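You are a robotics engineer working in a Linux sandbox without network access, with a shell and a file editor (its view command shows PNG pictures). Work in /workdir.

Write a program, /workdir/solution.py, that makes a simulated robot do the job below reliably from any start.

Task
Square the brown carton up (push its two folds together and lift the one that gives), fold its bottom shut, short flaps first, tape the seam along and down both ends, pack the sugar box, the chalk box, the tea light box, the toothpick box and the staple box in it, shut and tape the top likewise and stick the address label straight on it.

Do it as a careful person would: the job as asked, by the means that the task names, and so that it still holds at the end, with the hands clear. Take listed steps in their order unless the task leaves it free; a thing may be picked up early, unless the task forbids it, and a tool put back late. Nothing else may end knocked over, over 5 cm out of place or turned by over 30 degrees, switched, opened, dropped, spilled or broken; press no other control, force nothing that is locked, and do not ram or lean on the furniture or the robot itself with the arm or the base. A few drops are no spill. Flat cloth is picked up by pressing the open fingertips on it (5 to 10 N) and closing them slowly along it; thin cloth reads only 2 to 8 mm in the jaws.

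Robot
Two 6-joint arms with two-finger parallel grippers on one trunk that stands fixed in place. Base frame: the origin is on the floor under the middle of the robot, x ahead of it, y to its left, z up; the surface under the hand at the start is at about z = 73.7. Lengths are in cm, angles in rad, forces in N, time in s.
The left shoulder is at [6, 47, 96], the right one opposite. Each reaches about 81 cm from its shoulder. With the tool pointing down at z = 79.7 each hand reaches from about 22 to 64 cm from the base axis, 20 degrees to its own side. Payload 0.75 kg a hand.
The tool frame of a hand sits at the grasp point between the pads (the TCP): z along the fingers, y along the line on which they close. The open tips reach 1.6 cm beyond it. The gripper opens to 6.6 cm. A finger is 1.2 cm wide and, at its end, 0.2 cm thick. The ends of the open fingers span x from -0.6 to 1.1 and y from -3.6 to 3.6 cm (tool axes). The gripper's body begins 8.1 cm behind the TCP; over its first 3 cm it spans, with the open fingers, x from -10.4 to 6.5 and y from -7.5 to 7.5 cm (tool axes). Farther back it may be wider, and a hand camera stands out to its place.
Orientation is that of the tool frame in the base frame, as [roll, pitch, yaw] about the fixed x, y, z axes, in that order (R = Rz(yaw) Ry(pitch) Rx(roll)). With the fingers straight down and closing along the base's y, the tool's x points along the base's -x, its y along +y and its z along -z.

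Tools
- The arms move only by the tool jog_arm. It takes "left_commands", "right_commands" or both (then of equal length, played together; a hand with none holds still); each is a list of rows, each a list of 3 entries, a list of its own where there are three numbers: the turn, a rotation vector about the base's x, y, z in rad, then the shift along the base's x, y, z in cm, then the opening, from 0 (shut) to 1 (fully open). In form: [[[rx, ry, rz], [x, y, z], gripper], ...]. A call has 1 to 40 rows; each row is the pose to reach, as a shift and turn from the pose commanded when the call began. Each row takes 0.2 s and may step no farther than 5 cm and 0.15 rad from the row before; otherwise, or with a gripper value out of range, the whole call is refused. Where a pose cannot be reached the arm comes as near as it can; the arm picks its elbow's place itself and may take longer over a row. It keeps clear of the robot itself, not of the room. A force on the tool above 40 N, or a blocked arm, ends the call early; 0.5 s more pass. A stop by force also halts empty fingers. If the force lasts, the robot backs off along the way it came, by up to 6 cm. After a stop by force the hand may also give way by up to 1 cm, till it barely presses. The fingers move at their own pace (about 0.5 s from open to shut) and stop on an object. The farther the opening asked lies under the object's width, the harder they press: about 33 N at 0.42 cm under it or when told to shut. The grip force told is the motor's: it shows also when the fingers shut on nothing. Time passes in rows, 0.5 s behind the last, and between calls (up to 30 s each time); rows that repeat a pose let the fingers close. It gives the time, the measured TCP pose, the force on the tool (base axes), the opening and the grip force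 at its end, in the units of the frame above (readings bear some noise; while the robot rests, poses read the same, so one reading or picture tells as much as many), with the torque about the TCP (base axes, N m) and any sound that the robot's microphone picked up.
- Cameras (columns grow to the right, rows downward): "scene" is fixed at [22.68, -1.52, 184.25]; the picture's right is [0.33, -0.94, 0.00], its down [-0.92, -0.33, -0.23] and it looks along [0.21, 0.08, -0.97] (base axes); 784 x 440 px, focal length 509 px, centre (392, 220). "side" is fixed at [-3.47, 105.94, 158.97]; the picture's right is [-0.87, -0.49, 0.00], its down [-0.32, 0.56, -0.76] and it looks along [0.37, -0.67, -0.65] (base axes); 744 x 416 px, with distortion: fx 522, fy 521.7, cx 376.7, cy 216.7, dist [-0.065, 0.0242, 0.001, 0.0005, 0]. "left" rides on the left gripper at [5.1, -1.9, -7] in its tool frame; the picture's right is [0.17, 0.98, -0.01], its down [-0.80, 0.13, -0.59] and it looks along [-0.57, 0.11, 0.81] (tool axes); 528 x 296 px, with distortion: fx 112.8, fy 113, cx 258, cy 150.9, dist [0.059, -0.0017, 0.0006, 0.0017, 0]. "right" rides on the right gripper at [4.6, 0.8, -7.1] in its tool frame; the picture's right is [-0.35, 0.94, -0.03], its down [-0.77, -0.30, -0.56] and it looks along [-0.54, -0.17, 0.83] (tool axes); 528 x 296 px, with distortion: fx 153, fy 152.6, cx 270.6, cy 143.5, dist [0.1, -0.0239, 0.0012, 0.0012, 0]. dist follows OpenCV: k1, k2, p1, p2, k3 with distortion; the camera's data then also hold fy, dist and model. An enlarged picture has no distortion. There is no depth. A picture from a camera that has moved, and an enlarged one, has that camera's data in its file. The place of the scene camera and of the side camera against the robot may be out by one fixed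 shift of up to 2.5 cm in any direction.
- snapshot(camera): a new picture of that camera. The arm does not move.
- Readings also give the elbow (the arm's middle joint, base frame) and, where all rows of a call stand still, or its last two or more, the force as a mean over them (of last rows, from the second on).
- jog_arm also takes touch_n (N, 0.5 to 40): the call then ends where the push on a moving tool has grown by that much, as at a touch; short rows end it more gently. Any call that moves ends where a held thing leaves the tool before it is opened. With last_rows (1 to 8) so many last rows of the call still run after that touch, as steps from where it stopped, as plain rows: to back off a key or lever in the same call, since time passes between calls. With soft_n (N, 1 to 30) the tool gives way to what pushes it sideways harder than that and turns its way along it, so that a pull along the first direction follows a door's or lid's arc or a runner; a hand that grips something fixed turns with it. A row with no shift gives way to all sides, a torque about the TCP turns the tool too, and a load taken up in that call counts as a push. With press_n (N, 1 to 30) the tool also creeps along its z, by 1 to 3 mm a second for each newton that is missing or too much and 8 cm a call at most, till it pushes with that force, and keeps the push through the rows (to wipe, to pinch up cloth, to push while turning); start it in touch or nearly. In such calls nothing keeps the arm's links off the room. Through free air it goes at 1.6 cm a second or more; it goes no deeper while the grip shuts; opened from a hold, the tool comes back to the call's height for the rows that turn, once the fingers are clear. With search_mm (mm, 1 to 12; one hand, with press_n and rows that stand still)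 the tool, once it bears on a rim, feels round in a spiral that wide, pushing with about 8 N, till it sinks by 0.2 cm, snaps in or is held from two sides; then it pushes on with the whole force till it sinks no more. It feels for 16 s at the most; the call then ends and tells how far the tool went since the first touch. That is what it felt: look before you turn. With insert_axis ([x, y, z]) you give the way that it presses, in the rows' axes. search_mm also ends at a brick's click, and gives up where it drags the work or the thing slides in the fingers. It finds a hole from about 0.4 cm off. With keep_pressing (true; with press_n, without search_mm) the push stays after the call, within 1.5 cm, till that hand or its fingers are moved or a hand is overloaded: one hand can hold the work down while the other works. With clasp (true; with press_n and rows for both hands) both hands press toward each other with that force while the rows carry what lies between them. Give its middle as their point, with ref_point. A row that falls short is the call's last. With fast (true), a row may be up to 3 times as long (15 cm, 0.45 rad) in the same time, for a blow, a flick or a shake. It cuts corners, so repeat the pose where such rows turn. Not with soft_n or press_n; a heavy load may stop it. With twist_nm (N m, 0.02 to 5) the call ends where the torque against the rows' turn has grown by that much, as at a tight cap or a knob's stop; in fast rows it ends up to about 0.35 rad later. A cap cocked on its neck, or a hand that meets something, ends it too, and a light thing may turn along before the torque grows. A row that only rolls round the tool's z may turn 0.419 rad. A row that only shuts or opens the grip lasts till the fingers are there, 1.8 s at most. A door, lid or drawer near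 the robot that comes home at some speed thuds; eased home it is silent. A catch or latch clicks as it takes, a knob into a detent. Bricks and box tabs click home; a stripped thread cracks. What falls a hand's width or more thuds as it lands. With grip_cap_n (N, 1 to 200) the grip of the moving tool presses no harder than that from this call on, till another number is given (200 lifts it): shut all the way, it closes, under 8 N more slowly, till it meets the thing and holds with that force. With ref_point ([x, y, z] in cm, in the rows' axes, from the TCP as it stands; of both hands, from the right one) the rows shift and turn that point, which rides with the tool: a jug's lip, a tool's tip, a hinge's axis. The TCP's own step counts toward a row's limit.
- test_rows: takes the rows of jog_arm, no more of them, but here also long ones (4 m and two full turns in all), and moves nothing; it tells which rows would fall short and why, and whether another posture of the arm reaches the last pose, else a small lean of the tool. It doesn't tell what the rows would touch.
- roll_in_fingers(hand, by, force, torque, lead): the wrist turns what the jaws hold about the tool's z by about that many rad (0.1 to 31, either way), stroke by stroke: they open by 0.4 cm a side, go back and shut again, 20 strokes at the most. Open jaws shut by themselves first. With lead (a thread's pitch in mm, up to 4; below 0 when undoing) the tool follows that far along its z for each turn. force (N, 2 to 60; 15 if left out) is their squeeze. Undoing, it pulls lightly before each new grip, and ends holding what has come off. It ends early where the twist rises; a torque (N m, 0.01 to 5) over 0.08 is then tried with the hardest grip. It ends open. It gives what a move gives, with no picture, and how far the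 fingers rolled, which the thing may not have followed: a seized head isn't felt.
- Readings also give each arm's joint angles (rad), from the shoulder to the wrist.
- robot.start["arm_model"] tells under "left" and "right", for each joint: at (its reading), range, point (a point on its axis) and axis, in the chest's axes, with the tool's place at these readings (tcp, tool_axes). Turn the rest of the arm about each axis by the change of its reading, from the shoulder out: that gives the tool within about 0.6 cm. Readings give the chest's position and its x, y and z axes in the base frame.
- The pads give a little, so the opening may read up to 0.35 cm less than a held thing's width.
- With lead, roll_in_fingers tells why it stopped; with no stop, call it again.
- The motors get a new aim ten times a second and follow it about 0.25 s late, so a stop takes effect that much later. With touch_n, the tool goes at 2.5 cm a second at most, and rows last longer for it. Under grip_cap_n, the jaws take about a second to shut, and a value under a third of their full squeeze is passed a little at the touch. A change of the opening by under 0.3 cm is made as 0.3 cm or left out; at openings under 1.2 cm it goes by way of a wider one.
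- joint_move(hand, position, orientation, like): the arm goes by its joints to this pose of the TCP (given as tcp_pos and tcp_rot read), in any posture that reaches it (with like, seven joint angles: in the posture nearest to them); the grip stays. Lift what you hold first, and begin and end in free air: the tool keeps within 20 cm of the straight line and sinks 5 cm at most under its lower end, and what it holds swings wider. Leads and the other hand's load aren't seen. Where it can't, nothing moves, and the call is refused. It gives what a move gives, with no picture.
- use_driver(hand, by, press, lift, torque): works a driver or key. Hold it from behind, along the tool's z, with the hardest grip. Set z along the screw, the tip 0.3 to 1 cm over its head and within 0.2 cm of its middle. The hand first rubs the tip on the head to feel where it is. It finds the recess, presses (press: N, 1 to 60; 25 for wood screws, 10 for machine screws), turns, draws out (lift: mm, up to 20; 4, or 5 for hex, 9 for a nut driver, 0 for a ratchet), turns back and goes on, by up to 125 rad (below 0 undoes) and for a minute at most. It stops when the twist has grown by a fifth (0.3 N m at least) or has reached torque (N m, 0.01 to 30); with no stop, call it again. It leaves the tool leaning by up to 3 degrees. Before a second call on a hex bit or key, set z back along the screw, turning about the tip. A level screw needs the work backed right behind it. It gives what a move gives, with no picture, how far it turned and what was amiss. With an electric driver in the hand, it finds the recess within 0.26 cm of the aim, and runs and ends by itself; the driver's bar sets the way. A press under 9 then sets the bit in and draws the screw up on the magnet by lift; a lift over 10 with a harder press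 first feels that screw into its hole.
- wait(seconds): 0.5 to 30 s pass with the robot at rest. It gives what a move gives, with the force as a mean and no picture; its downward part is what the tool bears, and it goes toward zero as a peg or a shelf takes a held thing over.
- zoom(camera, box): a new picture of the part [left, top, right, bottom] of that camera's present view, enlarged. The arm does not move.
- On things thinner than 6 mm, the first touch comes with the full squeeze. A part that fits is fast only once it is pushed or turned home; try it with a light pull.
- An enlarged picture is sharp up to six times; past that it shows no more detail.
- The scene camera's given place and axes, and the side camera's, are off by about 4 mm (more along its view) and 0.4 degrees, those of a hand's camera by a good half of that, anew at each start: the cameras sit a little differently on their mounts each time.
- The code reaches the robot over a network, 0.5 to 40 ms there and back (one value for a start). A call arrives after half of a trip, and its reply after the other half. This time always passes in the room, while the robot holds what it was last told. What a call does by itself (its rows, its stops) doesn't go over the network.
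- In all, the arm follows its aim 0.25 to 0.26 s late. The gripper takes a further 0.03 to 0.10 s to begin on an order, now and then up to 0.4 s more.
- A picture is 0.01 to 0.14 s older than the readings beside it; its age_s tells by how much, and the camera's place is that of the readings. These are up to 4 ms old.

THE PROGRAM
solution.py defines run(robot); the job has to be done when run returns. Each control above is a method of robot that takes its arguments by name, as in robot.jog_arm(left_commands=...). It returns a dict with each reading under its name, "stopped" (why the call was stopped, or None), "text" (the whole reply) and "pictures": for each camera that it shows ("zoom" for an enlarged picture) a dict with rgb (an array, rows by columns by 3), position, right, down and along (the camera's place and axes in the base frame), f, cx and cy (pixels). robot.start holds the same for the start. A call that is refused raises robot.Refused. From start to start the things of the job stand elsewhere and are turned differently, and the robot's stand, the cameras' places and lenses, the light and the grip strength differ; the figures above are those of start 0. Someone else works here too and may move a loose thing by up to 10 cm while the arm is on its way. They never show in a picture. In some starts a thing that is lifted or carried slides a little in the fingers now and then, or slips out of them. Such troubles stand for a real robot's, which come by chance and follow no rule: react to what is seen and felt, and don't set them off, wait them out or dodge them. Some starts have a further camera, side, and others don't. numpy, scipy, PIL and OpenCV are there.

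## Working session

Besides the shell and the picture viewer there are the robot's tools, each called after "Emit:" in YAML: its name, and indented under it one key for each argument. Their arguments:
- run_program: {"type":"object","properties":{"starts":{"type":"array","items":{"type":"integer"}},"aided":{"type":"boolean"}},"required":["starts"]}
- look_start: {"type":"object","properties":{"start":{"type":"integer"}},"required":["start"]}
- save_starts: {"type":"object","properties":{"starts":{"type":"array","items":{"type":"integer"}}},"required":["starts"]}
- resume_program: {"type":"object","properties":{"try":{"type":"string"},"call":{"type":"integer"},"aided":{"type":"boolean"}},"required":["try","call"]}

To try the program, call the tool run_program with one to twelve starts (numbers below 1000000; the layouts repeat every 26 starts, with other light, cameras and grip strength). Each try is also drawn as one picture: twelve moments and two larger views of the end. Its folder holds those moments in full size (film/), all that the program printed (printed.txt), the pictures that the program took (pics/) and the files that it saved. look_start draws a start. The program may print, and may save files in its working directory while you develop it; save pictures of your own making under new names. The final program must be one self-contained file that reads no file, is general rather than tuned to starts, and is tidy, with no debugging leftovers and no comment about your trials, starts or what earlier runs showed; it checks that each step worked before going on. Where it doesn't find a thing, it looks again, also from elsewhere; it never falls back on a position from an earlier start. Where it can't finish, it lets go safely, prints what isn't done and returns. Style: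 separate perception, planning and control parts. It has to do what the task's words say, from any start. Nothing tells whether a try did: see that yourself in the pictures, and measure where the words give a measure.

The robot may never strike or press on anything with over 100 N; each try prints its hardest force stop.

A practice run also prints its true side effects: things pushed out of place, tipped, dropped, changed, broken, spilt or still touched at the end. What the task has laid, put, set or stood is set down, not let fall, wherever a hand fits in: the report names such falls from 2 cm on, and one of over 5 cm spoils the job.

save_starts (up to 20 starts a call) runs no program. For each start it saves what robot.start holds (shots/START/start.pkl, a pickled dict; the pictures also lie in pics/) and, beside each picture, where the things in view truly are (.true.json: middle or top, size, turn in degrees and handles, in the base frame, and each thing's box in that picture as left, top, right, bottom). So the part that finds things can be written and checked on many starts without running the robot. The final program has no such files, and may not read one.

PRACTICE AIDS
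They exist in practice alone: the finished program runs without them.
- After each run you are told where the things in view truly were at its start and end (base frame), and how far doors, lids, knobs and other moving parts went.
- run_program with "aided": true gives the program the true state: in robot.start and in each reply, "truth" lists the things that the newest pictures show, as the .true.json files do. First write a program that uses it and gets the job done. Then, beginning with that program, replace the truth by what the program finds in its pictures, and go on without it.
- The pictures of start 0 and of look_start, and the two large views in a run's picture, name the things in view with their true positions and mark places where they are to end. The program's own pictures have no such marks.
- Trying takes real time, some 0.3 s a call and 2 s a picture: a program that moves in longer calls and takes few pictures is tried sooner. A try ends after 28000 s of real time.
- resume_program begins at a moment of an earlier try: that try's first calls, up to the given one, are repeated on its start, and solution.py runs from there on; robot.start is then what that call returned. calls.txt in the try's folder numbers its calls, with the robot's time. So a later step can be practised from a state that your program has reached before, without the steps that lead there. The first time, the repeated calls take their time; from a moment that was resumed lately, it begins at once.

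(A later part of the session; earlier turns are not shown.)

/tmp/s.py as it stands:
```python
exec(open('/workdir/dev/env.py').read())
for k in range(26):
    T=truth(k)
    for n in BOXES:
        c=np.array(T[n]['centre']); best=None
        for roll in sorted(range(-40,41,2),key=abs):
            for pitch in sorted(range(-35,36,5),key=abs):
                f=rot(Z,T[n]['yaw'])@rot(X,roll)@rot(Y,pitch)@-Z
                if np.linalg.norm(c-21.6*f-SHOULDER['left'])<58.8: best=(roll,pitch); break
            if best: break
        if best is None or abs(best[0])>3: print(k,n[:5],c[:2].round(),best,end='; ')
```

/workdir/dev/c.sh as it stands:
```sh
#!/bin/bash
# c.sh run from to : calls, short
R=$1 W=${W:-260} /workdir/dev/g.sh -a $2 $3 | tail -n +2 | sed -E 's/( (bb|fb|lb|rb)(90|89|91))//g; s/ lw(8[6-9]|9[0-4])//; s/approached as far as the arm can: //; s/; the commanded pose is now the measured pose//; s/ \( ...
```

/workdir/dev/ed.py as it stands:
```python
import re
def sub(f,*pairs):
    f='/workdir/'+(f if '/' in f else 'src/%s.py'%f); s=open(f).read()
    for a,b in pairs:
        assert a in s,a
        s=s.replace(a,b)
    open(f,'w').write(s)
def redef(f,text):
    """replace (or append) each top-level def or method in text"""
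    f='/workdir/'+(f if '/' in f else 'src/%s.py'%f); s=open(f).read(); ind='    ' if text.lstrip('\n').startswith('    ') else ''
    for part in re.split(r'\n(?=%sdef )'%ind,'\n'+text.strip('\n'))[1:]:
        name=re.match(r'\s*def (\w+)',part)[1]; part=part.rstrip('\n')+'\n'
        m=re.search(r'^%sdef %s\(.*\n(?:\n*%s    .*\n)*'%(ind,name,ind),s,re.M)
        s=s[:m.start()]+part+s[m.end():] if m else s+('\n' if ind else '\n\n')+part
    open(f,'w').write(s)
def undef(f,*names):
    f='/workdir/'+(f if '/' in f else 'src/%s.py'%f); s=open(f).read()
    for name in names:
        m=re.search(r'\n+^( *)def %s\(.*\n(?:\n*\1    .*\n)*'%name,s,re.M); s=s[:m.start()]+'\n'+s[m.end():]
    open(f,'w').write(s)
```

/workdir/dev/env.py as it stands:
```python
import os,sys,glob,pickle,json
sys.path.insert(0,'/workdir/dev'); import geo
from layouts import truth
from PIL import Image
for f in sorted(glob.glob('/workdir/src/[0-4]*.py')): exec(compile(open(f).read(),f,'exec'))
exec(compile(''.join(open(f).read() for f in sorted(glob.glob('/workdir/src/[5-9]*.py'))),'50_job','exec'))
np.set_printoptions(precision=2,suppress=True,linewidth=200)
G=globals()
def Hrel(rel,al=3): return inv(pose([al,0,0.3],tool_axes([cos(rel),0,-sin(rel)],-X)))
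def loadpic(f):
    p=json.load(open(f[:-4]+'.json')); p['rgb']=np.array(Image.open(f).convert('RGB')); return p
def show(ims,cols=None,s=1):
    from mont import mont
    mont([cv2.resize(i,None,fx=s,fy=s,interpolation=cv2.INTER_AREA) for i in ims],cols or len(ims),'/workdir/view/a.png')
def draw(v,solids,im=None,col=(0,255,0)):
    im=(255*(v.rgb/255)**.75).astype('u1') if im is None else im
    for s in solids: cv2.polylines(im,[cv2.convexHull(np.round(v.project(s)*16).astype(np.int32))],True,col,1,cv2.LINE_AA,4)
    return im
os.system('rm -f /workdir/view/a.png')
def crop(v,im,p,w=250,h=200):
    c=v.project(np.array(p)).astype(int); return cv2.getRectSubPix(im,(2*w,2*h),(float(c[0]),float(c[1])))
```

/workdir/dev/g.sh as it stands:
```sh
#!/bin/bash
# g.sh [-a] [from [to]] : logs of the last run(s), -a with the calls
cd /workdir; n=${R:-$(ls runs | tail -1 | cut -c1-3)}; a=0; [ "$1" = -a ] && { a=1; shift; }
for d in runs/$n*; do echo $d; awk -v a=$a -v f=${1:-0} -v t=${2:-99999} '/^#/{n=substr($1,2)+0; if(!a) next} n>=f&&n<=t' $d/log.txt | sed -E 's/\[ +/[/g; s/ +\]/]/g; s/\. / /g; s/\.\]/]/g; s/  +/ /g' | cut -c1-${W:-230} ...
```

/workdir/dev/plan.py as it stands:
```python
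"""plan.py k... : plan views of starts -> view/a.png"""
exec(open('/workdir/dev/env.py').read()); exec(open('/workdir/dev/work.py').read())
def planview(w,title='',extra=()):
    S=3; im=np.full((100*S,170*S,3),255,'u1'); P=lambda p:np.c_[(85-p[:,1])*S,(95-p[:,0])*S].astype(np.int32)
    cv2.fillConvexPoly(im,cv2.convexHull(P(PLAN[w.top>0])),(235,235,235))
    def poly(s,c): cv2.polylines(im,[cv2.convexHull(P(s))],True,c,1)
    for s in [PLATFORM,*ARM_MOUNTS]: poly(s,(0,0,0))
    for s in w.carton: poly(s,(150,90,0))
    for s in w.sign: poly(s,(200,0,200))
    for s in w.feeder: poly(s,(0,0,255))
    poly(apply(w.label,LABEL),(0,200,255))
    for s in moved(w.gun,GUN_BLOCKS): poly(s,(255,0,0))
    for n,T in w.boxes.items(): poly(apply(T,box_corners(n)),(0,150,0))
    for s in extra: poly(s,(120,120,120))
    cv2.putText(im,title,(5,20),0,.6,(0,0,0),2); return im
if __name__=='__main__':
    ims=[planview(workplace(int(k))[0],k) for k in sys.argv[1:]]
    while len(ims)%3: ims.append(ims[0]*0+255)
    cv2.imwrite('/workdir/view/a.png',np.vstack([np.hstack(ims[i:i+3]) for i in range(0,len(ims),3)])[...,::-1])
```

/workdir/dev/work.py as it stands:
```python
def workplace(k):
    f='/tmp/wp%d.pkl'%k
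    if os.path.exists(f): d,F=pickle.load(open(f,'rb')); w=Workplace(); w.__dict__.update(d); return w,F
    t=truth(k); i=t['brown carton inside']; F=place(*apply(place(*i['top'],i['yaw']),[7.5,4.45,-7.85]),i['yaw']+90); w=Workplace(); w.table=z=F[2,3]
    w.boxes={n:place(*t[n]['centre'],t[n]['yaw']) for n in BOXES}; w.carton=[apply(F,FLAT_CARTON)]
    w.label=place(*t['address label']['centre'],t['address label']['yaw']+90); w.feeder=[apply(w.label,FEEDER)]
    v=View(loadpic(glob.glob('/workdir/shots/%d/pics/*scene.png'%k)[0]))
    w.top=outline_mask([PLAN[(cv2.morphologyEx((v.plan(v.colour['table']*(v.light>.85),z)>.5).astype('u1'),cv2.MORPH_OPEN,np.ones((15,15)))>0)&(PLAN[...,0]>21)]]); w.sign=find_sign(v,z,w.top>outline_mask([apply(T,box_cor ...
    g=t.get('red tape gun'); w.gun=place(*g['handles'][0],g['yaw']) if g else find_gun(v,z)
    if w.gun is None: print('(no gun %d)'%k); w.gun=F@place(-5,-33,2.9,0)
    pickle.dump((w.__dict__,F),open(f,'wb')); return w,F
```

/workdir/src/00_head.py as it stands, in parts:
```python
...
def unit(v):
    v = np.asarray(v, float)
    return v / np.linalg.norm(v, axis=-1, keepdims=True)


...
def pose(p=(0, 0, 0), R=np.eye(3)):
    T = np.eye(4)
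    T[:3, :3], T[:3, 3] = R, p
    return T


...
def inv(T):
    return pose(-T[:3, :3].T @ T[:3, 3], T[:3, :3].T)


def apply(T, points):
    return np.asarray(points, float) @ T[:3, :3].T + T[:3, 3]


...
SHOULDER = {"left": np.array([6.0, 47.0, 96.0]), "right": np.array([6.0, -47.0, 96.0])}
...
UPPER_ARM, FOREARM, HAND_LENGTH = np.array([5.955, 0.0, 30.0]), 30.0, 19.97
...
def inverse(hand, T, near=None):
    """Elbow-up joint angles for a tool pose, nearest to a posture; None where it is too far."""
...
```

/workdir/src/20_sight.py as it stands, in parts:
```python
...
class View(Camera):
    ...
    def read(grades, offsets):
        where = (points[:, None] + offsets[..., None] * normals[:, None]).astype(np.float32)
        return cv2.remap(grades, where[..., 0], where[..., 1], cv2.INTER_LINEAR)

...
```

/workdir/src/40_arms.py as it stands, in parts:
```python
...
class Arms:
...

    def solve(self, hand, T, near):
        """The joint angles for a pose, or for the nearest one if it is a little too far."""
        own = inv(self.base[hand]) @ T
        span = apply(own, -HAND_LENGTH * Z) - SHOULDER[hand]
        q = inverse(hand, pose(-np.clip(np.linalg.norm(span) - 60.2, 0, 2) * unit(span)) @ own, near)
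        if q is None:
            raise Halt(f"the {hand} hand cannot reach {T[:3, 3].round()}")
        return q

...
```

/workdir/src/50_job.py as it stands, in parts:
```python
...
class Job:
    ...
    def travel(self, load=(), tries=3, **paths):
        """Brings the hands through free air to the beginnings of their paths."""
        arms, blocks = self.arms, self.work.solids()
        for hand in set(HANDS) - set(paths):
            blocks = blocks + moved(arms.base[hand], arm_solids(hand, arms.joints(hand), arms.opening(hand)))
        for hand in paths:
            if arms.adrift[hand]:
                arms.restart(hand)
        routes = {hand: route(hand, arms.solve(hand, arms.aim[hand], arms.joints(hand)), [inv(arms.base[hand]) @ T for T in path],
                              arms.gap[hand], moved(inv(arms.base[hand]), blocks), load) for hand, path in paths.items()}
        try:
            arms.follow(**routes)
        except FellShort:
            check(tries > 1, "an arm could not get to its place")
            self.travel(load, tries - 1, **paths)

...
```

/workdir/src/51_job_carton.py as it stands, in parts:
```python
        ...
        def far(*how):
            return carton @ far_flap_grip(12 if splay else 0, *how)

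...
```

```bash
cd /workdir && cat src/32_plan_tape.py src/52_job_tape.py
```

```text
GUN_GRIP, GUN_GAP, GUN_WEIGHT, GUN_BALANCE = np.array([4.3, 0.0, -0.4]), 4.8, 3.0, np.array([12.0, 1.0, 0.0])
TAPING_HOLD = pose([5.2, 0, 0], tool_axes([cos(100), 0, -sin(100)], -X))
ON_WALL, ON_LID = HALF_LENGTH + BOARD + ROLLER_RADIUS, LID + ROLLER_RADIUS


def gun_grip(angle, yaw=0, aside=0.0):
    """The tool's pose in the gun's frame, with the fingers at an angle to the way from the handle to the roller."""
    return pose(GUN_GRIP + 0.15 * aside * Y, rot(X, -7 * aside) @ rot(Z, yaw) @ tool_axes([cos(angle), 0, -sin(angle)], -X))


def gun_lift(work, gun, torque=LIFTING_TORQUE):
    """The right hand's path from the handle of the lying gun up to where the gun hangs free; None if it is out of reach."""
    def path(aside, angle, yaw):
        grip, hanging = gun @ gun_grip(angle, yaw, aside), raised(gun @ pose(3 * aside * Y) @ gun_grip(60, yaw), 12)
        return [grip, blend(grip, hanging, 0.5), hanging, raised(hanging, 14)]

    paths = [path(*how) for how in product((0, 1, -1, 1.8, -1.8), (80, 60), (0, 6, -6, 12, -12))]
    paths = [path
             for path in paths if reachable("right", path, (GUN_WEIGHT / 2, TIP), torque=torque - 0.3) and handy("right", path[0])
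             and reachable("right", path[-1:], gun_burden(gun_grip(25)), torque=torque)]
    return max(paths, key=lambda path: min(0.9, clearance(path[:3], GUN_GAP, work.solids("gun", "table"))), default=None)


def free_to_lift(work, gun, room=0.8, torque=10.2):
    """Whether the right hand has the room and the strength to take a gun that lies so."""
    path = gun_lift(work, gun, torque)
    return bool(path) and clearance(path, GUN_GAP, work.solids("gun", "table")) > room


def aloft(bearing, pitch):
    """The right hand high over the table, pitched up from pointing down toward its bracket's bearing."""
    return pose([42, -32, 106 + pitch / 9], rot(Z, bearing) @ rot(Y, -pitch) @ DOWN)


def rolling(y, z, lean, skew=0):
    """The gun in the carton's frame, its roller over the seam and its handle leaning toward +y."""
    return at([0, y, z], rot(Y, skew) @ rot(X, -lean) @ np.column_stack([-Z, -Y, -X]), ROLLER)


def rolled(*points):
    """Poses of the gun, in fine steps, through points that each give y, z, lean and skew."""
    steps = [np.linspace(a, b, int(abs(b[2] - a[2]) / 9) + 2)[1:] for a, b in zip(points, points[1:])]
    return [rolling(*point) for point in np.vstack([points[:1], *steps])]


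def first_leg(work, carton, hold, room):
    """Points up the end wall at which the tape begins, with the gun as square to it as may be; None if the hand lacks the room."""
    for lean, skew in product((-80, -66, -61), (0, 7, 14)):
        leg = [(-ON_WALL, 2.5 + up, max(-80, lean - 2.5 * up), skew) for up in (0, 1.8, 3.5)]
        guns = [carton @ pose(-back * Y) @ rolling(*point) for point in leg for back in (0, 1.8)]
        if apply(guns[0], GUN_ROLL)[:, 2].min() > work.table + 0.7 \
                and reachable("right", [gun @ hold for gun in guns], gun_burden(hold)) \
                and clearance([gun @ hold for gun in guns], 2.0, work.solids("carton", "table", "gun"), gun_load(hold)) > room:
            return leg
    return None


def seam_hold(carton, up):
    """The open left hand with a fingertip on each long flap, near the seam's end."""
    def held(yaw, up):
        return carton @ at([0, 7.5, LID + up], rot(Z, yaw) @ tool_axes([0, -1, -1], -Z), [-0.6, 0, 1.6])

    return held(max((-22, -26, -30, -14, -6), key=lambda yaw: min(0.06, best_margin("left", [held(yaw, z) for z in (12, 5, 0)]))),
                up)


def wall_push(out, up=0.0):
    """The open left hand with its fingertips at the end wall."""
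    return at([0, HALF_LENGTH + BOARD + out, up + 1.5], tool_axes([0, -sin(28), -cos(28)], Z), [-0.6, 0, 1.6])


def lid_hold(carton, up, aside=5.8):
    """The shut left hand on the far long flap, leaning away from the seam and, the farther off the carton is, toward its shoulder."""
    slant = np.interp(np.linalg.norm((carton[:3, 3] - SHOULDER["left"])[:2]), [69, 75], [34, 48])
    R = rot(Y, 23 + slant / 2) @ tool_axes([0, -sin(slant), -cos(slant)],
                                           Z) @ rot(Z, 27)  # on edge: a flat fingertip cuts into the card
    return carton @ at([aside, 1 + aside, LID + up], R, [1.1, 0, 1.6])


def gun_burden(hold):
    return GUN_WEIGHT, apply(inv(hold), GUN_BALANCE)


def gun_load(hold):
    return [apply(inv(hold), lattice(GUN_BLOCKS, 3))]


def dangling_load(tool):
    """The points, in the tool's frame, of a gun that may have swung straight down from the fingers."""
    return [lattice([block(4, 4, (-20.5, 0))], 4) @ tool[:3, :3]]


def crowds_bench(work, gun, spare=0.0):
    """Whether the lying gun, or the hand that takes it, would meet the carton at its bench."""
    return distance(apply(gun, lattice(GUN_BLOCKS, 2.5)), round_bench(work, 0)) < 2 + spare \
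        or distance(apply(gun, [GUN_GRIP]), round_bench(work, 0)) < 8.5 + spare


def gun_spots(work, home, room=()):
    """Free places, the nearest to a home first, where the gun can lie and be taken again."""
    points, blocks = lattice(GUN_BLOCKS, 2.5), work.solids("gun", "table")
    options = sorted(product(range(-24, 19, 2), range(-36, 13, 2), range(-60, 61, 12)),
                     key=lambda how: np.hypot(*how[:2]) + abs(how[2]) / 8)
    for x, y, turn in options:
        spot = pose([x, y, 0]) @ home @ GUN_MIDDLE @ place(0, 0, 0, turn) @ inv(GUN_MIDDLE)
        if distance(apply(spot, points), blocks) > 0.8 and distance(apply(spot, points), work.carton + list(room)) > 1.5 \
                and work.bears(moved(spot, [GUN_ROLL, GUN_ROLLER])) and free_to_lift(work, spot) \
                and clearance(gun_lift(work, spot), GUN_GAP, work.carton) > 2.5:
            yield spot


def tearing_off(tool, carton):
    """The right hand's way up from the carton's second end and back over it, on which the outstretched arm need not rise."""
    wrist = apply(tool, -HAND_LENGTH * Z)
    path = [pose(wrist, rot(carton[:3, 1], -angle)) @ pose(-wrist) @ tool for angle in range(8, 41, 8)]
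    return path + [swung("right", path[-1], -by * carton[:3, 1]) for by in (5, 10, 15)]


def last_leg(work, carton, hold, room, torque):
    """Points from over the seam's end round the edge and down the end wall; None if the hand lacks the room or the strength."""
    for skew, lean in product((4, 8, 12, 16), (96, 91, 86)):
        leg = [(11, ON_LID + 1.2, 14, 0), (13.6, 7.2, 60, skew), (ON_WALL + 1, 5, lean, skew), (ON_WALL, 5, lean, skew),
               (ON_WALL, 1.8, lean, skew)]
        path = [carton @ rolling(*point) @ hold for point in [(-1, ON_LID, 10, 0), *leg]]
        if clearance([raised(path[-1], -0.6)], 2.0, work.solids("carton", "gun"), gun_load(hold)) > room \
                and reachable("right", path, gun_burden(hold), torque=torque):
            return leg
    return None


def finishing_place(work, carton, hold):
    """The nearest place to which the carton can be pushed so that the gun reaches down its second end; None if there is none."""
    def workable(goal):
        return distance(apply(goal, body), others) > 1.2 and clearance([lid_hold(goal, 0)], 0.0, others) > 1 \
            and reachable("left", [lid_hold(goal, 3), lid_hold(goal, -2, 2)]) \
            and reachable("right", [pivoting("right", goal, 0, 2.5, 4, 50, 12)], margin=0.1)

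    body, others = lattice([block(8, 11, LID)], 3), work.solids("carton", "table", "gun")
    goals = [carton @ pose(rot(Z, curve * far / 2) @ (-far * Y), rot(Z, curve * far))
             for curve, far in product((0, -0.3, 0.3, -0.6, 0.6), range(2, 39))]
    options = product((10.2, 10.5, 10.8), filter(workable, goals))
    return next((goal for torque, goal in options if last_leg(work, goal, hold, 1.5, torque)), None)


def starting_places(work, carton):
    """Places for the carton, the handiest first, at which the tape can be begun and from which it can be finished."""
    def grid(ys, xs, yaws):
        return [place(x, y, carton[2, 3], yaw) for y, x, yaw in product(ys, xs, yaws)]

    def free(T):
        return distance(apply(T, body), work.solids("carton", "table")) > 1.5 and work.bears([drum(T[:2, 3], 4.5, (0,))])

    body = lattice([block(8, 11, LID)], 3)
    places = sorted(grid((1, 3.3, 5.6, 8), (36.8, 38.5), (45, 40, 35, 52, 59)), key=lambda T: apart(T, carton)) \
        + grid(range(-5, 9, 2), (40.5, 42.5), (45, 40, 35, 52)) + grid(range(10, 25, 2), (37, 34), (45, 40, 35, 30))
    for T in chain([carton], filter(free, places)):
        if first_leg(work, T, TAPING_HOLD, 1.5 if T is carton else 2.5) and finishing_place(work, T, TAPING_HOLD) is not None:
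            yield T


def inward_lift(work, gun, path):
    """The lifting path with the gun nearly level and, as far as the table under it is free, slanting away from the table's edge."""
    points, blocks = apply(gun, lattice(GUN_BLOCKS, 2.5)), work.solids("gun", "table")
    drifts = sorted((far * rot(Z, bearing) @ X for far, bearing in product((14, 10, 6, 3), range(-75, 76, 15))),
                    key=lambda drift: -drift[0])
    drifts = [drift for drift in drifts
              if all(distance(points + share * drift, blocks) > min(1.5, distance(points, blocks)) for share in (0.2, 0.5, 1))]
    for drift, tilt in product(drifts + [0 * X], (20, 0)):
        slanted = [pose(share * drift) @ T @ nudged(0, 0, 0, 0, tilt * min(1, 3 * share), 0)
                   for T, share in zip(path, (0, 0.1, 0.4, 1))]
        steps = [blend(A, B, share) for A, B in zip(slanted, slanted[1:]) for share in (0.25, 0.5, 0.75, 1)]
        if reachable("right", steps, gun_burden(gun_grip(30)), 0.22, 10) and clearance(slanted[1:], 2.0, blocks) > 1.5:
            return slanted
    return path


def gun_tracks(work, goal):
    """Free ways over the table, the straightest first, along which the gun can slide to a goal."""
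    points, blocks, shares = lattice(GUN_BLOCKS, 2.5), work.solids("gun", "table"), np.linspace(0, 1, 13)
    straight = [blend(work.gun @ GUN_MIDDLE, goal @ GUN_MIDDLE, share) @ inv(GUN_MIDDLE) for share in shares]
    for bulge in sorted(product(range(-12, 13, 4), range(-12, 13, 4), [0]), key=np.linalg.norm):
        track = [pose(np.multiply(bulge, 4 * share * (1 - share))) @ T for share, T in zip(shares, straight)]
        rooms = [distance(apply(T, points), blocks) for T in track]
        if min(rooms) > min(1.2, rooms[0], rooms[-1]) - 0.1 and work.bears([apply(track[6], GUN_HUB)]):
            yield track


def gun_slide(work, goal):
    """The path on which the right hand slides the gun to a goal, by its handle or by the boss on its hub; None if there is none."""
    by_handle = [gun_grip(angle, 0, aside) for aside, angle in product((0, 1, -1), (80, 60))]
    by_boss = [at(GUN_BOSS + (0.85 * sin(pitch) - 0.4) * Z, rot(Z, turn) @ rot(Y, -pitch) @ DOWN)
               for pitch, turn in product((0, 10, 20), range(0, 360, 30))]
    for (margin, holds), track in product(((0.15, by_handle + by_boss), (0.02, by_handle)), islice(gun_tracks(work, goal), 4)):
        for hold in holds:
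            path = [backed(track[0] @ hold, 7), *(T @ hold for T in track), backed(track[-1] @ hold, 7)]
            if reachable("right", path, margin=margin) and clearance(path, GUN_GAP, work.solids("gun", "table")) > 0.6:
                return path
    return None

    # Handling the tape gun

    def holds_gun(self):
        return 1.6 < self.arms.opening("right") < 3.1

    def hold_gun(self, grip):
        """Notes the tool's pose in the frame of the gun that it holds."""
        self.gun_hold = grip
        self.arms.burden["right"], self.arms.contact["right"] = gun_burden(grip), apply(inv(grip), ROLLER)

    def slide_gun(self, goals):
        """Slides the lying gun to the first of the goals to which its way is free. False if there is none."""
        arms = self.arms
        path = next(filter(None, (gun_slide(self.work, goal) for goal in islice(goals, 20))), None)
        if path:
            arms.gap["right"] = GUN_GAP
            self.travel(right=path)
            arms.settle("right")
            arms.go("right", raised(path[1], 0.8), speed=4)
            check(arms.overshoot("right")[2] < 1, "the fingers came down on the tape gun")
            arms.bear("right", 12, 0.7)
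            arms.go("right", gap=0, hold=4, grip_cap_n=15)
            arms.go("right", [raised(T, arms.aim["right"][2, 3] - path[1][2, 3]) for T in path[1:-1]], speed=5, turn=15)
            arms.go("right", gap=GUN_GAP, hold=2)
            arms.go("right", path[-1], grip_cap_n=200)
        return bool(path)

    def free_gun(self):
        """Slides the gun to where it can be lifted, if it lies hemmed in or too far off. True if it was slid."""
        work = self.work
        return not free_to_lift(work, work.gun, 0.2, LIFTING_TORQUE) and self.slide_gun(gun_spots(work, work.gun))

    def reach_for_gun(self):
        """Brings the right fingers down beside the gun's handle. Returns the path that lifts the gun, or None if it lies elsewhere."""
        arms, work = self.arms, self.work
        self.locate_gun()
        if self.free_gun():
            return None
        path = gun_lift(work, work.gun) or gun_lift(work, work.gun, HOLDING_TORQUE)
        check(path, "the tape gun is out of reach")
        arms.gap["right"] = GUN_GAP
        self.travel(right=[backed(path[0], 8), *path])
        arms.settle("right")
        seen = fit_lying_gun(self.sight.from_hand("right"), work.gun)
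        if seen is None or apart(seen, work.gun) > 2:
            return None
        path = [pose((apply(seen, GUN_GRIP) - apply(work.gun, GUN_GRIP)) / 2) @ T for T in path]
        arms.go("right", [backed(path[0], 6), backed(path[0], 1.8)], speed=6)
        if arms.overshoot("right")[2] < 1:
            return path
        arms.go("right", backed(path[0], 8))
        return None

    def lift_gun(self):
        arms = self.arms
        path = first(filter(None, (self.reach_for_gun() for _ in range(5))), "the tape gun is not where it was seen")
        arms.go("right", path[0], speed=6)
        arms.go("right", gap=0, hold=4, grip_cap_n=15)
        check(self.holds_gun(), "the tape gun's handle was missed")
        path = inward_lift(self.work, self.work.gun, path)
        self.work.gun, self.gun_seat = None, TAPING_HOLD
        self.hold_gun(TAPING_HOLD)
        arms.go("right", path[1:], speed=8)
        check(self.holds_gun(), "the tape gun has slipped out")

    def take_gun(self):
        """Lifts the tape gun and lets it swing in the fingers till it hangs across them."""
        self.lift_gun()
        self.travel(right=[aloft(25, 20)], load=dangling_load(self.arms.aim["right"]))
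        self.travel(right=[aloft(25, 90), aloft(25, 140)])
        self.arms.go("right", aloft(25, 137), hold=3)
        self.arms.go("right", hold=2, grip_cap_n=200)

    def held_gun(self):
        return self.arms.pose("right") @ inv(self.gun_hold)

    def roller(self):
        return apply(inv(self.carton) @ self.held_gun(), ROLLER)

    def see_held_gun(self):
        """Finds how the gun sits in the fingers now."""
        check(self.holds_gun(), "the tape gun has slipped out")
        hold = fit_held_gun(self.sight.look(moved(self.held_gun(), GUN_BLOCKS)), self.arms.pose("right"), self.gun_seat)
        if hold is not None:
            self.hold_gun(hold)

    def lay_gun(self, room):
        """Lays the gun that hangs from the fingers on the table, near its home but outside some room."""
        spot = first(gun_spots(self.work, self.gun_home, room), "there is no free place for the tape gun")
        arms, path = self.arms, gun_lift(self.work, spot)[::-1]
        self.hold_gun(gun_grip(25))
        self.travel(right=path, load=gun_load(self.gun_hold) + dangling_load(arms.aim["right"]))
        arms.go("right", path[1], speed=8)
        arms.burden["right"], arms.contact["right"] = (0.0, TIP), TIP
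        with suppress(Halt):
            arms.go("right", [path[2], raised(path[3], 0.4)], speed=6, grip_cap_n=12)
        if arms.overshoot("right")[2] > 0.8:
            arms.go("right", raised(arms.pose("right"), 0.3), speed=4)
        self.work.gun, self.gun_hold = spot, None
        arms.go("right", gap=GUN_GAP, hold=3)
        arms.go("right", backed(arms.aim["right"], 8), grip_cap_n=200)
        self.park()

    def move_gun(self, room=()):
        self.lift_gun()
        self.lay_gun(room)

    def put_gun(self, room=()):
        self.travel(right=[aloft(25, 90)])
        self.travel(right=[aloft(25, 20)])
        self.lay_gun(room)

    # Taping

    def taping(self, *points):
        return [self.carton @ gun @ self.gun_hold for gun in rolled(*points)]

    def roll(self, *points, push=0 * Z, speed=8):
        """Moves the gun through the points. True if tape was heard to come off the roll."""
        self.arms.go("right", self.taping(*points), push=self.carton[:3, :3] @ push, speed=speed, turn=20)
        return "rip" in self.arms.heard()

    def stick(self, points, inward, force, spare=0):
        """Feeds the roller in till it bears and the tape takes, and rolls it through the points.

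        So many last points are spare, for when no tape has run till then. Returns the point where the roller ends.
        """
        def pressed(point):
            return np.add(point, [*(depth * inward[1:]), 0, 0])

        arms, way = self.arms, self.carton[:3, :3] @ inward
        depth, taken, heard = -0.7, False, []
        while True:
            check(depth < 3, "the tape gun's roller found no hold")
            taken |= self.roll(pressed(points[0]), push=force * inward, speed=3) or arms.force("right") @ way < -9
            slack = arms.overshoot("right") @ way
            depth += max(0.3, slack)
            if slack < (0.3 if taken else -1.2):
                break
        needed = len(points) - spare - 2
        for start, end in zip(points, points[1:]):
            heard.append(self.roll(pressed(start), pressed(end), push=1.1 * force * inward, speed=2.5))
            depth += np.clip(arms.overshoot("right") @ way, 0, 0.7) + 0.3 * (not heard[-1])
            if len(heard) > needed and sum(heard) >= needed:
                return end
        raise Halt("the tape did not stick")

    def roll_along(self, start, end):
        self.roll((start, ON_LID + 0.8, 10, 0), speed=3)
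        self.stick([(y, ON_LID, 10, 0) for y in np.linspace(start, end, 4)], -Z, 8)

    def press_lid(self, aside):
        self.arms.go("left", [lid_hold(self.carton, up, aside) for up in (3, 0)], push=0 * Z, speed=8)
        self.arms.go("left", push=-18 * Z)
        self.arms.bear("left", 15)

    def tape_first_half(self):
        """Holds the long flaps shut and tapes up the first end and along to the middle of the seam."""
        self.see_carton(FOLDED)
        arms, carton, leg = self.arms, self.carton, first_leg(self.work, self.carton, self.gun_hold, 1.0)
        check(leg, "the tape gun has no room at the carton's first end")
        above = (-17, 14, -35, leg[0][3])
        arms.gap["left"] = FULL_OPENING
        self.travel(left=[seam_hold(carton, 10), seam_hold(carton, 0)], right=self.taping(above, leg[0]))
        arms.go("left", seam_hold(carton, 2), push=-8 * Z, speed=6)
        arms.go("left", seam_hold(carton, -0.4), push=-18 * Z, speed=3)
        self.roll(above, np.add(leg[0], [-2.5, 3, 0, 0]))
        self.see_carton(SHUT)
        check(abs(apply(inv(self.carton), arms.tip("left"))[0]) < 2.8, "the fingers do not hold both long flaps")
        self.see_held_gun()
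        check(travel_time(self.gun_hold, TAPING_HOLD, 2.2, 20) < 1, "the tape gun has slid in the fingers")
        self.gun_seat = pose(self.gun_hold[:3, 3], TAPING_HOLD[:3, :3])
        self.roll(np.add(leg[0], [-1.5, 0.3, 0, 0]))
        top = self.stick(leg + [np.add(leg[-1], [0, up, -2.5 * up, 0]) for up in (1, 2, 3)], Y, 5, 3)
        self.roll(np.add(top, [-0.8, -0.5, 0, 0]), speed=3)
        self.roll(np.add(top, [-0.8, 0, 0, 0]), (-ON_WALL - 0.5, 7, -30, 0), (-8.5, ON_LID + 1.2, 10, 0))
        self.see_held_gun()
        self.roll_along(-8.5, -0.5)

    def tape_second_half(self):
        """Brings the carton to where the gun reaches its second end, tapes on and down that end, and tears the tape off."""
        arms, middle, leg = self.arms, self.roller()[1] + 1, None
        self.roll((middle - 1, ON_LID + 1.8, 10, 0))
        arms.go("left", seam_hold(self.carton, 1.5), push=0 * Z, speed=6)
        arms.go("left", pose(8 * self.carton[:3, 1]) @ seam_hold(self.carton, 12))
        self.travel(left=[self.carton @ wall_push(7, 14), self.carton @ wall_push(0), lid_hold(self.carton, 0)])
        for _ in range(3):
            if leg is None:
                goal = finishing_place(self.work, self.carton, self.gun_hold)
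                check(goal is not None, "there is no place where the tape gun reaches the carton's second end")
                self.push_carton(goal)
                leg = last_leg(self.work, self.carton, self.gun_hold, 0.8, HOLDING_TORQUE)
        check(leg, "the carton could not be pushed into the tape gun's reach")
        self.press_lid(5.8)
        self.roll_along(middle, 9.8)
        arms.go("left", lid_hold(self.carton, 2), push=0 * Z, speed=6)
        arms.shift("left", self.carton[:3, :3] @ [3, -4, 1])
        self.roll(*leg[:3])
        self.press_lid(2)
        self.see_held_gun()
        self.roll(leg[2])
        self.stick([*np.linspace(*leg[3:], 3), np.add(leg[-1], [0, -0.6, 0, 0])], -Y, 5, 1)
        with suppress(FellShort):
            self.roll(np.add(leg[-1], [1, 0.6, 0, 0]), speed=4)
        arms.go("left", lid_hold(self.carton, 2, 2), push=0 * Z, speed=6)
        arms.go("left", lid_hold(self.carton, 20, 12))
        self.park("left")
        arms.go("right", tearing_off(arms.aim["right"], self.carton), speed=8)
        arms.draw_in("right")

    def tape_seam(self):
        self.see_carton(FOLDED)
        start = first(starting_places(self.work, self.carton), "there is no place where the carton can be taped")
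        if start is not self.carton:
            self.slide_carton(start, FOLDED)
        self.take_gun()
        self.tape_first_half()
        self.tape_second_half()
        self.travel(right=[aloft(25, 90)])
        self.see_carton(SHUT)

    def tape(self, room):
        """Tapes the seam and lays the gun down, outside the room that the next step needs."""
        for _ in range(2):
            self.persist(self.tape_seam)
            self.persist(lambda: self.holds_gun() and self.put_gun(room()), self.locate_gun)
            self.see_carton(SHUT)
            if tape_contrast(self.sight.look(self.work.carton), self.carton) > 0.06:
                return
        raise Halt("no tape shows on the seam")
```

```bash
cd /workdir && python3 - <<'P'
exec(open('dev/ed.py').read())
sub('40_arms',('''    def solve(self, hand, T, near):
        """The joint angles for a pose, or for the nearest one if it is a little too far."""
        own = inv(self.base[hand]) @ T
        span = apply(own, -HAND_LENGTH * Z) - SHOULDER[hand]
        q = inverse(hand, pose(-np.clip(np.linalg.norm(span) - 60.2, 0, 2) * unit(span)) @ own, near)
''','''    def own_pose(self, hand, T):
        """A pose as the arm itself reckons it, or the nearest one if it is a little too far."""
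        own = inv(self.base[hand]) @ T
        span = apply(own, -HAND_LENGTH * Z) - SHOULDER[hand]
        return pose(-np.clip(np.linalg.norm(span) - 60.2, 0, 2) * unit(span)) @ own

    def solve(self, hand, T, near):
        q = inverse(hand, self.own_pose(hand, T), near)
'''))
sub('50_job',('[inv(arms.base[hand]) @ T for T in path]','[arms.own_pose(hand, T) for T in path]'))
P
dev/c.sh 139_start67 198 212 | cut -c1-200; echo; dev/c.sh 139_start29 103 109 | cut -c1-200; echo; dev/c.sh 139_start67 552 612 | cut -c1-150 | awk 'NR<6 || NR>22'
```

```text
#199 r [9.9 -76 105.9] e [-.1 0 -.1] F [1 -1 -2] o 6.5 | C[32.1 -6.6 87.1] -50 90
#200 r [51.1 -27.9 86.1] e [5.8 -12.2 3.3] F [-4 -2 1] o 4.8 | bb53 fb49 C[32.1 -6.6 87.1] -50 90
MOVED#201 brown carton [32.1 -6.6 87.1] [29 -3 87.1]
#201 r [45.8 -16 83.8] e [.5 -.3 .9] F [-1 -4 8] o 4.8 | bb52 fb49 C[29 -3 87.1] -50 90
#202 r [46 -15.7 83.7] e [.7 0 .8] F [-1 -6 13] o 4.8 | bb52 fb49 C[29.2 -2.9 87.1] -50 90
#203 r [46.1 -15.7 83.8] e [.8 0 .9] F [2 -3 17] o 4.8 | bb52 fb49 C[29.2 -2.8 87.1] -50 90
#204 r [46.1 -15.7 83.7] e [.8 0 .9] F [3 -6 22] o 4.8 | bb52 fb49 C[29.2 -2.8 87.1] -50 90
MOVED#206 brown carton [29.2 -2.8 87.1] [30.5 -1.8 87.1]
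#206 r [47.8 -14 83.3] e [-.7 1.9 5.8] F [2 0 2] o 4.8 | bt3 fb49 ft-2 C[30.5 -1.8 87.1] -49 90
 !206 stopped in row 5 (right hand): the force on the tool passed its limit at 40 N (the reading
#207 | bt3 fb49 ft-2 C[30.5 -1.8 87.1] -49 90
Trying again: stopped in row 5 (right hand): the force on the tool passed its limit at 40 N (the readings are from after the stop).
#208 l [10.2 75.9 105.9] e [.1 0 -0] F [1 1 1] o 1.5 r [47.7 -14.1 83.2] e [0 0 0] F [-1 -1 -1] o 4.8 | bt3 fb49 ft-2 C[30.5 -1.8 87.1] -49 90
#209 l [10.2 75.9 105.9] e [.1 0 -0] F [0 1 2] o 3.5 | bt3 fb49 ft-2 C[30.5 -1.8 87.1] -49 90
#210 r [47.6 -14.1 83.2] e [-.1 0 -0] F [-1 -2 -2] o 6.5 | bt3 fb49 ft-2 C[30.5 -1.8 87.1] -49 90
MOVED#211 brown carton [30.5 -1.8 87.1] [28.3 -1 87.1]
#211 r [44.9 -14 99.5] e [-.1 .1 0] F [0 1 -2] o 6.5 | bb52 fb46 lb87 C[28.3 -1 87.1] -56 90
#212 r [12.9 -76.4 105.7] e [2.9 -.4 -.3] F [1 -4 1] o 6.5 | C[28.3 -1 87.1] -56 90

#103 l [29.8 16.9 73.7] e [-.1 .1 0] F [-5 10 3] o .0 r [48.4 -10 76.6] e [0 .2 .2] F [13 -7 -3] o 6.6 | lw6 C[39.1 9.2 73.9] -56 0
#104 l [29.8 16.9 73.7] e [-.1 .1 0] F [-6 9 2] o .0 r [48.2 -9.7 78.7] e [0 .3 .5] F [8 -10 -2] o 6.6 | lw14 C[39.1 9.2 73.9] -56 0
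#105 l [29.8 16.9 73.7] e [-.1 .1 0] F [-6 9 2] o .0 r [47.7 -9.2 81] e [-.1 .2 .3] F [7 -9 0] o 6.6 | lw23 C[39.1 9.2 73.9] -56 0
#106 l [29.9 16.9 73.7] e [0 .1 .1] F [-1 2 1] o .0 r [47.2 -8.7 82.7] e [-.1 -.1 0] F [4 -3 -2] o 6.6 | lw29 C[39.1 9.1 74] -56 1
w 35.0
#107 l [30 16.7 73.6] e [-.9 1.4 -.2] F [-3 3 4] o .0 r [47.7 -9 84] e [.2 -.1 -.9] F [2 -1 1] o 6.6 | lw20 C[39.3 9 75] -56 6
 !107 stopped in row 4 (left hand): the force on the tool passed its limit at 45 N (the readings
#108 | lw17 C[39.2 9.1 75.2] -56 7
#109 | lw17 C[39.1 9.1 75.2] -56 7
Trying again: stopped in row 4 (left hand): the force on the tool passed its limit at 45 N (the readings are from after the stop).

#554 l [30.5 9.2 96.5] e [4.2 -1.3 5.4] F [1 -1 2] o .0 r [47.4 -11 91.4] e [.1 .2 .3] F [-4 -2 1] o .0 | bt50 ft53 lt87 rt88 C[42.7 4.9 79.7] -46 90
#555 l [26.3 10.5 91.3] e [0 0 .2] F [0 0 2] o .0 r [47.4 -11 91.4] e [.1 .2 .3] F [-4 -2 0] o .0 | bt50 ft53 lt87 rt88 C[42.7 4.9 79.7] -46 90
#556 l [27.7 9.1 82.7] e [0 .1 .1] F [-2 3 2] o .0 r [46.1 -9.9 82.7] e [.1 -.1 .1] F [1 0 2] o .0 | bt50 ft53 lt87 rt88 C[42.7 4.9 79.7] -46 90
#557 l [29.5 7.5 82.6] e [.1 .2 0] F [-7 10 4] o .0 r [44.3 -8.6 82.2] e [0 -.5 -.4] F [10 -1 0] o .0 | bt50 ft53 lt87 rt88 C[42.7 4.8 79.7] -45 90
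#558 l [32 6.8 82.6] e [-.2 -.1 0] F [-8 9 4] o .0 r [47.3 -8.6 82.7] e [.2 -.2 0] F [-3 -7 1] o .0 | bt50 ft53 lt87 rt88 C[45.2 4.6 79.7] -44 90
#582 l [10.2 76.3 105.9] e [.1 .1 -.1] F [-1 -4 -2] o .0 r [43.5 -31.1 121.9] e [.2 .2 -.2] F [-3 -1 -4] o 2.2 | bt50 rt88 C[48 4.4 79.7] -43 90
#583 r [40.3 -32.8 120.3] e [0 -.1 -.2] F [2 -1 -9] o 2.2 | bt50 C[48 4.4 79.7] -43 90
#584 r [43.7 -31.2 115.6] e [.2 .1 -.2] F [2 -1 -8] o 2.2 | bt50 ft53 rt88 C[48 4.4 79.7] -43 90
#585 r [42.3 -31.8 106.6] e [0 .1 -.1] F [-4 -2 -7] o 2.2 | bt50 ft53 lt87 rt88 C[48 4.4 79.7] -43 90
#586 r [61.3 -31.7 101.7] e [0 -.3 -.2] F [-9 0 -5] o 2.2 | bt50 ft53 rt88 C[48 4.4 79.7] -43 90
#587 r [61.2 -31.7 87.6] e [-.1 -.4 -.4] F [1 0 -2] o 2.2 | bt50 ft53 rt88 C[48 4.4 79.7] -43 90
#588 r [58.6 -30.5 76.1] e [.2 -.4 0] F [-7 -1 -2] o 2.2 | bt50 ft53 rt88 C[48 4.4 79.7] -43 90
#589 r [58.6 -30.5 75.9] e [.2 -.4 -.1] F [1 0 0] o 4.8 | bt50 ft53 rt88 C[48 4.4 79.7] -43 90
#590 r [58.6 -32 83.9] e [.2 -.2 0] F [1 0 -3] o 4.8 | bt50 ft53 rt88 C[48 4.4 79.7] -43 90
#591 r [10.2 -75.9 106.1] e [.2 .1 .1] F [1 -4 2] o 4.8 | C[48 4.4 79.7] -43 90
#593 l [38.5 10.3 98] e [7 .9 6.9] F [-1 1 1] o .0 r [53.1 -11.1 91.6] e [-.1 .4 .5] F [-8 -3 0] o .0 | bt50 ft53 lt87 rt88 C[48 4.4 79.7] -43 90
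#594 l [31.6 9.5 90.9] e [.2 .1 -.3] F [0 0 2] o .0 r [53.1 -11.1 91.6] e [-.1 .4 .5] F [-7 -4 0] o .0 | bt50 ft53 lt87 rt88 C[48 4.4 79.7] -43 90
#595 l [32.8 8.1 79.3] e [-.1 .1 .2] F [-1 3 2] o .0 r [51.8 -10 82.8] e [.1 .1 .1] F [1 0 2] o .0 | bt50 ft53 lt87 rt88 C[48 4.4 79.7] -43 90
#596 l [34.6 6.5 79.2] e [0 .1 .1] F [-8 10 5] o .0 r [50.3 -8.7 82.4] e [.2 -.2 -.2] F [12 1 0] o .0 | bt50 ft53 lt87 rt88 C[48 4.3 79.7] -43 90
#597 l [34.8 6.3 79.2] e [0 -.1 .1] F [-5 5 3] o .0 r [50.3 -8.9 82.4] e [.2 -.4 -.2] F [13 0 0] o .0 | bt50 ft53 lt87 rt88 C[48.1 4.1 79.7] -44 90
#598 l [34.8 6.4 79.1] e [-.1 -.2 0] F [-3 -1 1] o .0 r [50.3 -9 82.5] e [.2 -.4 -.2] F [12 1 0] o .0 | bt50 ft53 lt87 rt88 C[48.1 4 79.7] -44 90
#599 l [33.4 8.6 78.9] e [.2 .3 -.2] F [2 -3 -3] o .0 r [51.9 -10.4 82.8] e [.1 -.1 .2] F [-4 -2 0] o .0 | bt50 ft53 lt87 rt88 C[47.8 4.5 79.7] -44 90
#600 l [32.1 9.9 91.2] e [.3 .2 .1] F [0 0 -4] o .0 r [53.4 -11.6 91.4] e [.2 .1 .3] F [2 0 -3] o .0 | bt50 ft53 lt87 rt88 C[47.8 4.5 79.7] -44 90
#601 l [51.6 20.2 106.9] e [41.6 -55.8 .9] F [0 0 0] o .0 r [54.6 -54.3 99.5] e [44.6 21.7 -6.5] F [7 -2 0] o .0 | bt50 ft53 lt87 rt88 C[47.8 4.5 79.7
 !601 left hand out of reach, row 13 (row 13: the arm can't take that pose from this posture; short by .9 cm and .052 rad) [-.54, -.02, 1.98, -1.84, -
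#602 | bt50 ft53 lt87 rt88 C[47.8 4.5 79.7] -44 90
#603 | bt50 ft53 lt87 rt88 C[47.8 4.5 79.7] -44 90
#604 l [51.7 20.5 106.8] e [41.7 -55.5 .8] F [1 -2 -1] o .0 r [52.5 -57.9 99.9] e [42.5 18.1 -6.1] F [6 -4 0] o .0 | bt50 ft53 lt87 rt88 C[47.8 4.5 79
 !604 left hand out of reach, row 2 (row 2: the arm can't take that pose from this posture; short by 2.4 cm and .052 rad) [-.54, -.02, 1.98, -1.81, -.
#605 | bt50 ft53 lt87 rt88 C[47.8 4.5 79.7] -44 90
#606 | bt50 ft53 lt87 rt88 C[47.8 4.5 79.7] -44 90
#607 l [52.2 21.4 106.9] e [42.2 -54.6 .9] F [0 -1 0] o .0 r [50 -61 100.1] e [40 15 -5.9] F [7 -2 0] o .0 | bt50 ft53 lt87 rt88 C[47.8 4.5 79.7] -44 
 !607 left hand out of reach, row 2 (row 2: the arm can't take that pose from this posture; short by 1.9 cm and .035 rad) [-.52, -.02, 1.98, -1.78, -.
#608 | bt50 ft53 lt87 rt88 C[47.8 4.5 79.7] -44 90
#609 | bt50 ft53 lt87 rt88 C[47.8 4.5 79.7] -44 90
Trying again: an arm could not get to its place.
#610 l [52.3 21.6 106.8] e [.1 .3 -.1] F [2 -1 0] o .0 r [49.8 -60.9 99.9] e [0 0 0] F [0 0 -1] o .0 | bt50 ft53 lt87 rt88 C[47.8 4.5 79.7] -44 90
#611 l [52.3 21.7 106.7] e [.1 .3 -.1] F [3 -1 0] o .0 | bt50 ft53 lt87 rt88 C[47.8 4.5 79.7] -44 90
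#612 r [49 -62.7 106.6] e [-.1 -.1 .1] F [-6 3 -3] o .0 | bt50 ft53 lt87 rt88 C[47.8 4.5 79.7] -44 90
```

```bash
cd /workdir && dev/c.sh 139_start67 178 198 | cut -c1-170; dev/c.sh 139_start67 559 581 | cut -c1-150; python3 dev/plan.py 41; 
```

```text
#178 r [32.8 5.8 102.3] e [0 0 .3] F [1 2 -4] o 6.5 | bb53 fb49 C[32.1 -6.6 87.1] -50 90
#179 l [19.1 75.9 104.6] e [9.1 -.1 -1.4] F [-2 -3 -2] o 1.5 r [9.9 -75.9 105.9] e [-.1 .1 -.1] F [0 -4 2] o 6.5 | C[32.1 -6.6 87.1] -50 90
#180 l [10 76 105.9] e [0 -0 -.1] F [0 -4 -2] o 1.5 r [9.9 -75.9 105.9] e [-.1 .1 -.1] F [1 -4 2] o 6.5 | C[32.1 -6.6 87.1] -50 90
[55 85 37 83] 
CK shut_bottom 181 t=446
#191 l [37.7 45.1 102.2] e [0 .1 -.2] F [0 0 2] o 1.5 | bb53 C[32.1 -6.6 87.1] -50 90
#193 l [10.3 75.9 106.2] e [.3 -.1 .2] F [0 1 -3] o 1.5 | C[32.1 -6.6 87.1] -50 90
#194 l [37.7 14.9 102.3] e [-.1 -.1 -.1] F [-3 2 -2] o 1.5 | bb53 fb49 C[32.1 -6.6 87.1] -50 90
#196 l [10.2 75.9 105.9] e [.2 -.1 -.1] F [0 5 2] o 1.5 | C[32.1 -6.6 87.1] -50 90
#197 r [37.6 -44.9 102.2] e [-.2 .1 -.2] F [0 0 2] o 6.5 | fb49 C[32.1 -6.6 87.1] -50 90
#559 l [34.9 6.4 82.6] e [0 -.2 0] F [-7 8 4] o .0 r [50.3 -9 82.6] e [.2 -.4 0] F [-4 -8 1] o .0 | bt50 ft53 lt87 rt88 C[48.1 4.2 79.7] -43 90
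#560 l [33.3 8.4 82.5] e [.1 .1 -.2] F [2 -5 -4] o .0 r [51.9 -10.4 82.7] e [.2 -.1 .1] F [-8 -4 2] o .0 | bt50 ft53 lt87 rt88 C[48 4.4 79.7] -43 90
#561 l [32 9.9 91.1] e [.2 .2 0] F [0 0 -4] o .0 r [53.5 -11.8 91.3] e [.4 -.1 .2] F [2 0 -3] o .0 | bt50 ft53 lt87 rt88 C[48 4.4 79.7] -43 90
#562 l [20.9 76.1 105.6] e [10.9 .1 -.4] F [1 1 -3] o .0 r [10.1 -76.1 106.1] e [.1 -.1 .1] F [1 -4 2] o .0 | C[48 4.4 79.7] -43 90
#563 l [10.1 76.1 106] e [.1 .1 0] F [1 0 1] o .0 r [10.1 -76.1 106.1] e [.1 -.1 .1] F [1 -6 2] o .0 | C[48 4.4 79.7] -43 90
#569 r [58.1 -32.5 83.6] e [-.1 .3 .1] F [-6 -1 1] o 4.8 | bt50 ft53 lt87 C[48 4.4 79.7] -43 90
#570 r [58.4 -32.8 83.6] e [.2 .1 .1] F [-4 0 1] o 4.8 | bt50 ft53 lt87 C[48 4.4 79.7] -43 90
#571 r [58.3 -32.8 83.5] e [.1 0 .1] F [-4 -1 0] o 4.8 | bt50 ft53 lt87 C[48 4.4 79.7] -43 90
#573 r [58.5 -31.5 77.4] e [-.2 -.2 0] F [1 0 2] o 4.8 | bt50 ft53 C[48 4.4 79.7] -43 90
#574 r [58.4 -31.3 75.4] e [-.3 -.4 -.2] F [-4 -1 2] o 4.8 | bt50 ft53 C[48 4.4 79.7] -43 90
#575 r [58.4 -31.1 75.3] e [-.3 -.2 -.3] F [-5 0 1] o 2.3 | bt50 ft53 C[48 4.4 79.7] -43 90
#576 r [61.5 -32.7 101.4] e [0 -.5 -.5] F [4 0 -7] o 2.2 | bt50 ft53 C[48 4.4 79.7] -43 90
#577 r [42.1 -31.7 106.2] e [-.2 .1 -.4] F [6 2 -2] o 2.2 | bt50 ft53 lt87 C[48 4.4 79.7] -43 90
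#578 r [43.4 -31.4 115.1] e [0 -.1 -.7] F [4 2 -3] o 2.2 | bt50 ft53 C[48 4.4 79.7] -43 90
#579 r [43.3 -31.2 122.1] e [.1 .2 -.1] F [-3 -2 -2] o 2.2 | bt50 C[48 4.4 79.7] -43 90
#580 r [43.3 -31.3 122.1] e [.2 .1 -.1] F [-3 -2 -3] o 2.2 | bt50 C[48 4.4 79.7] -43 90
Trying again: the tape gun has no room at the carton's first end.
```

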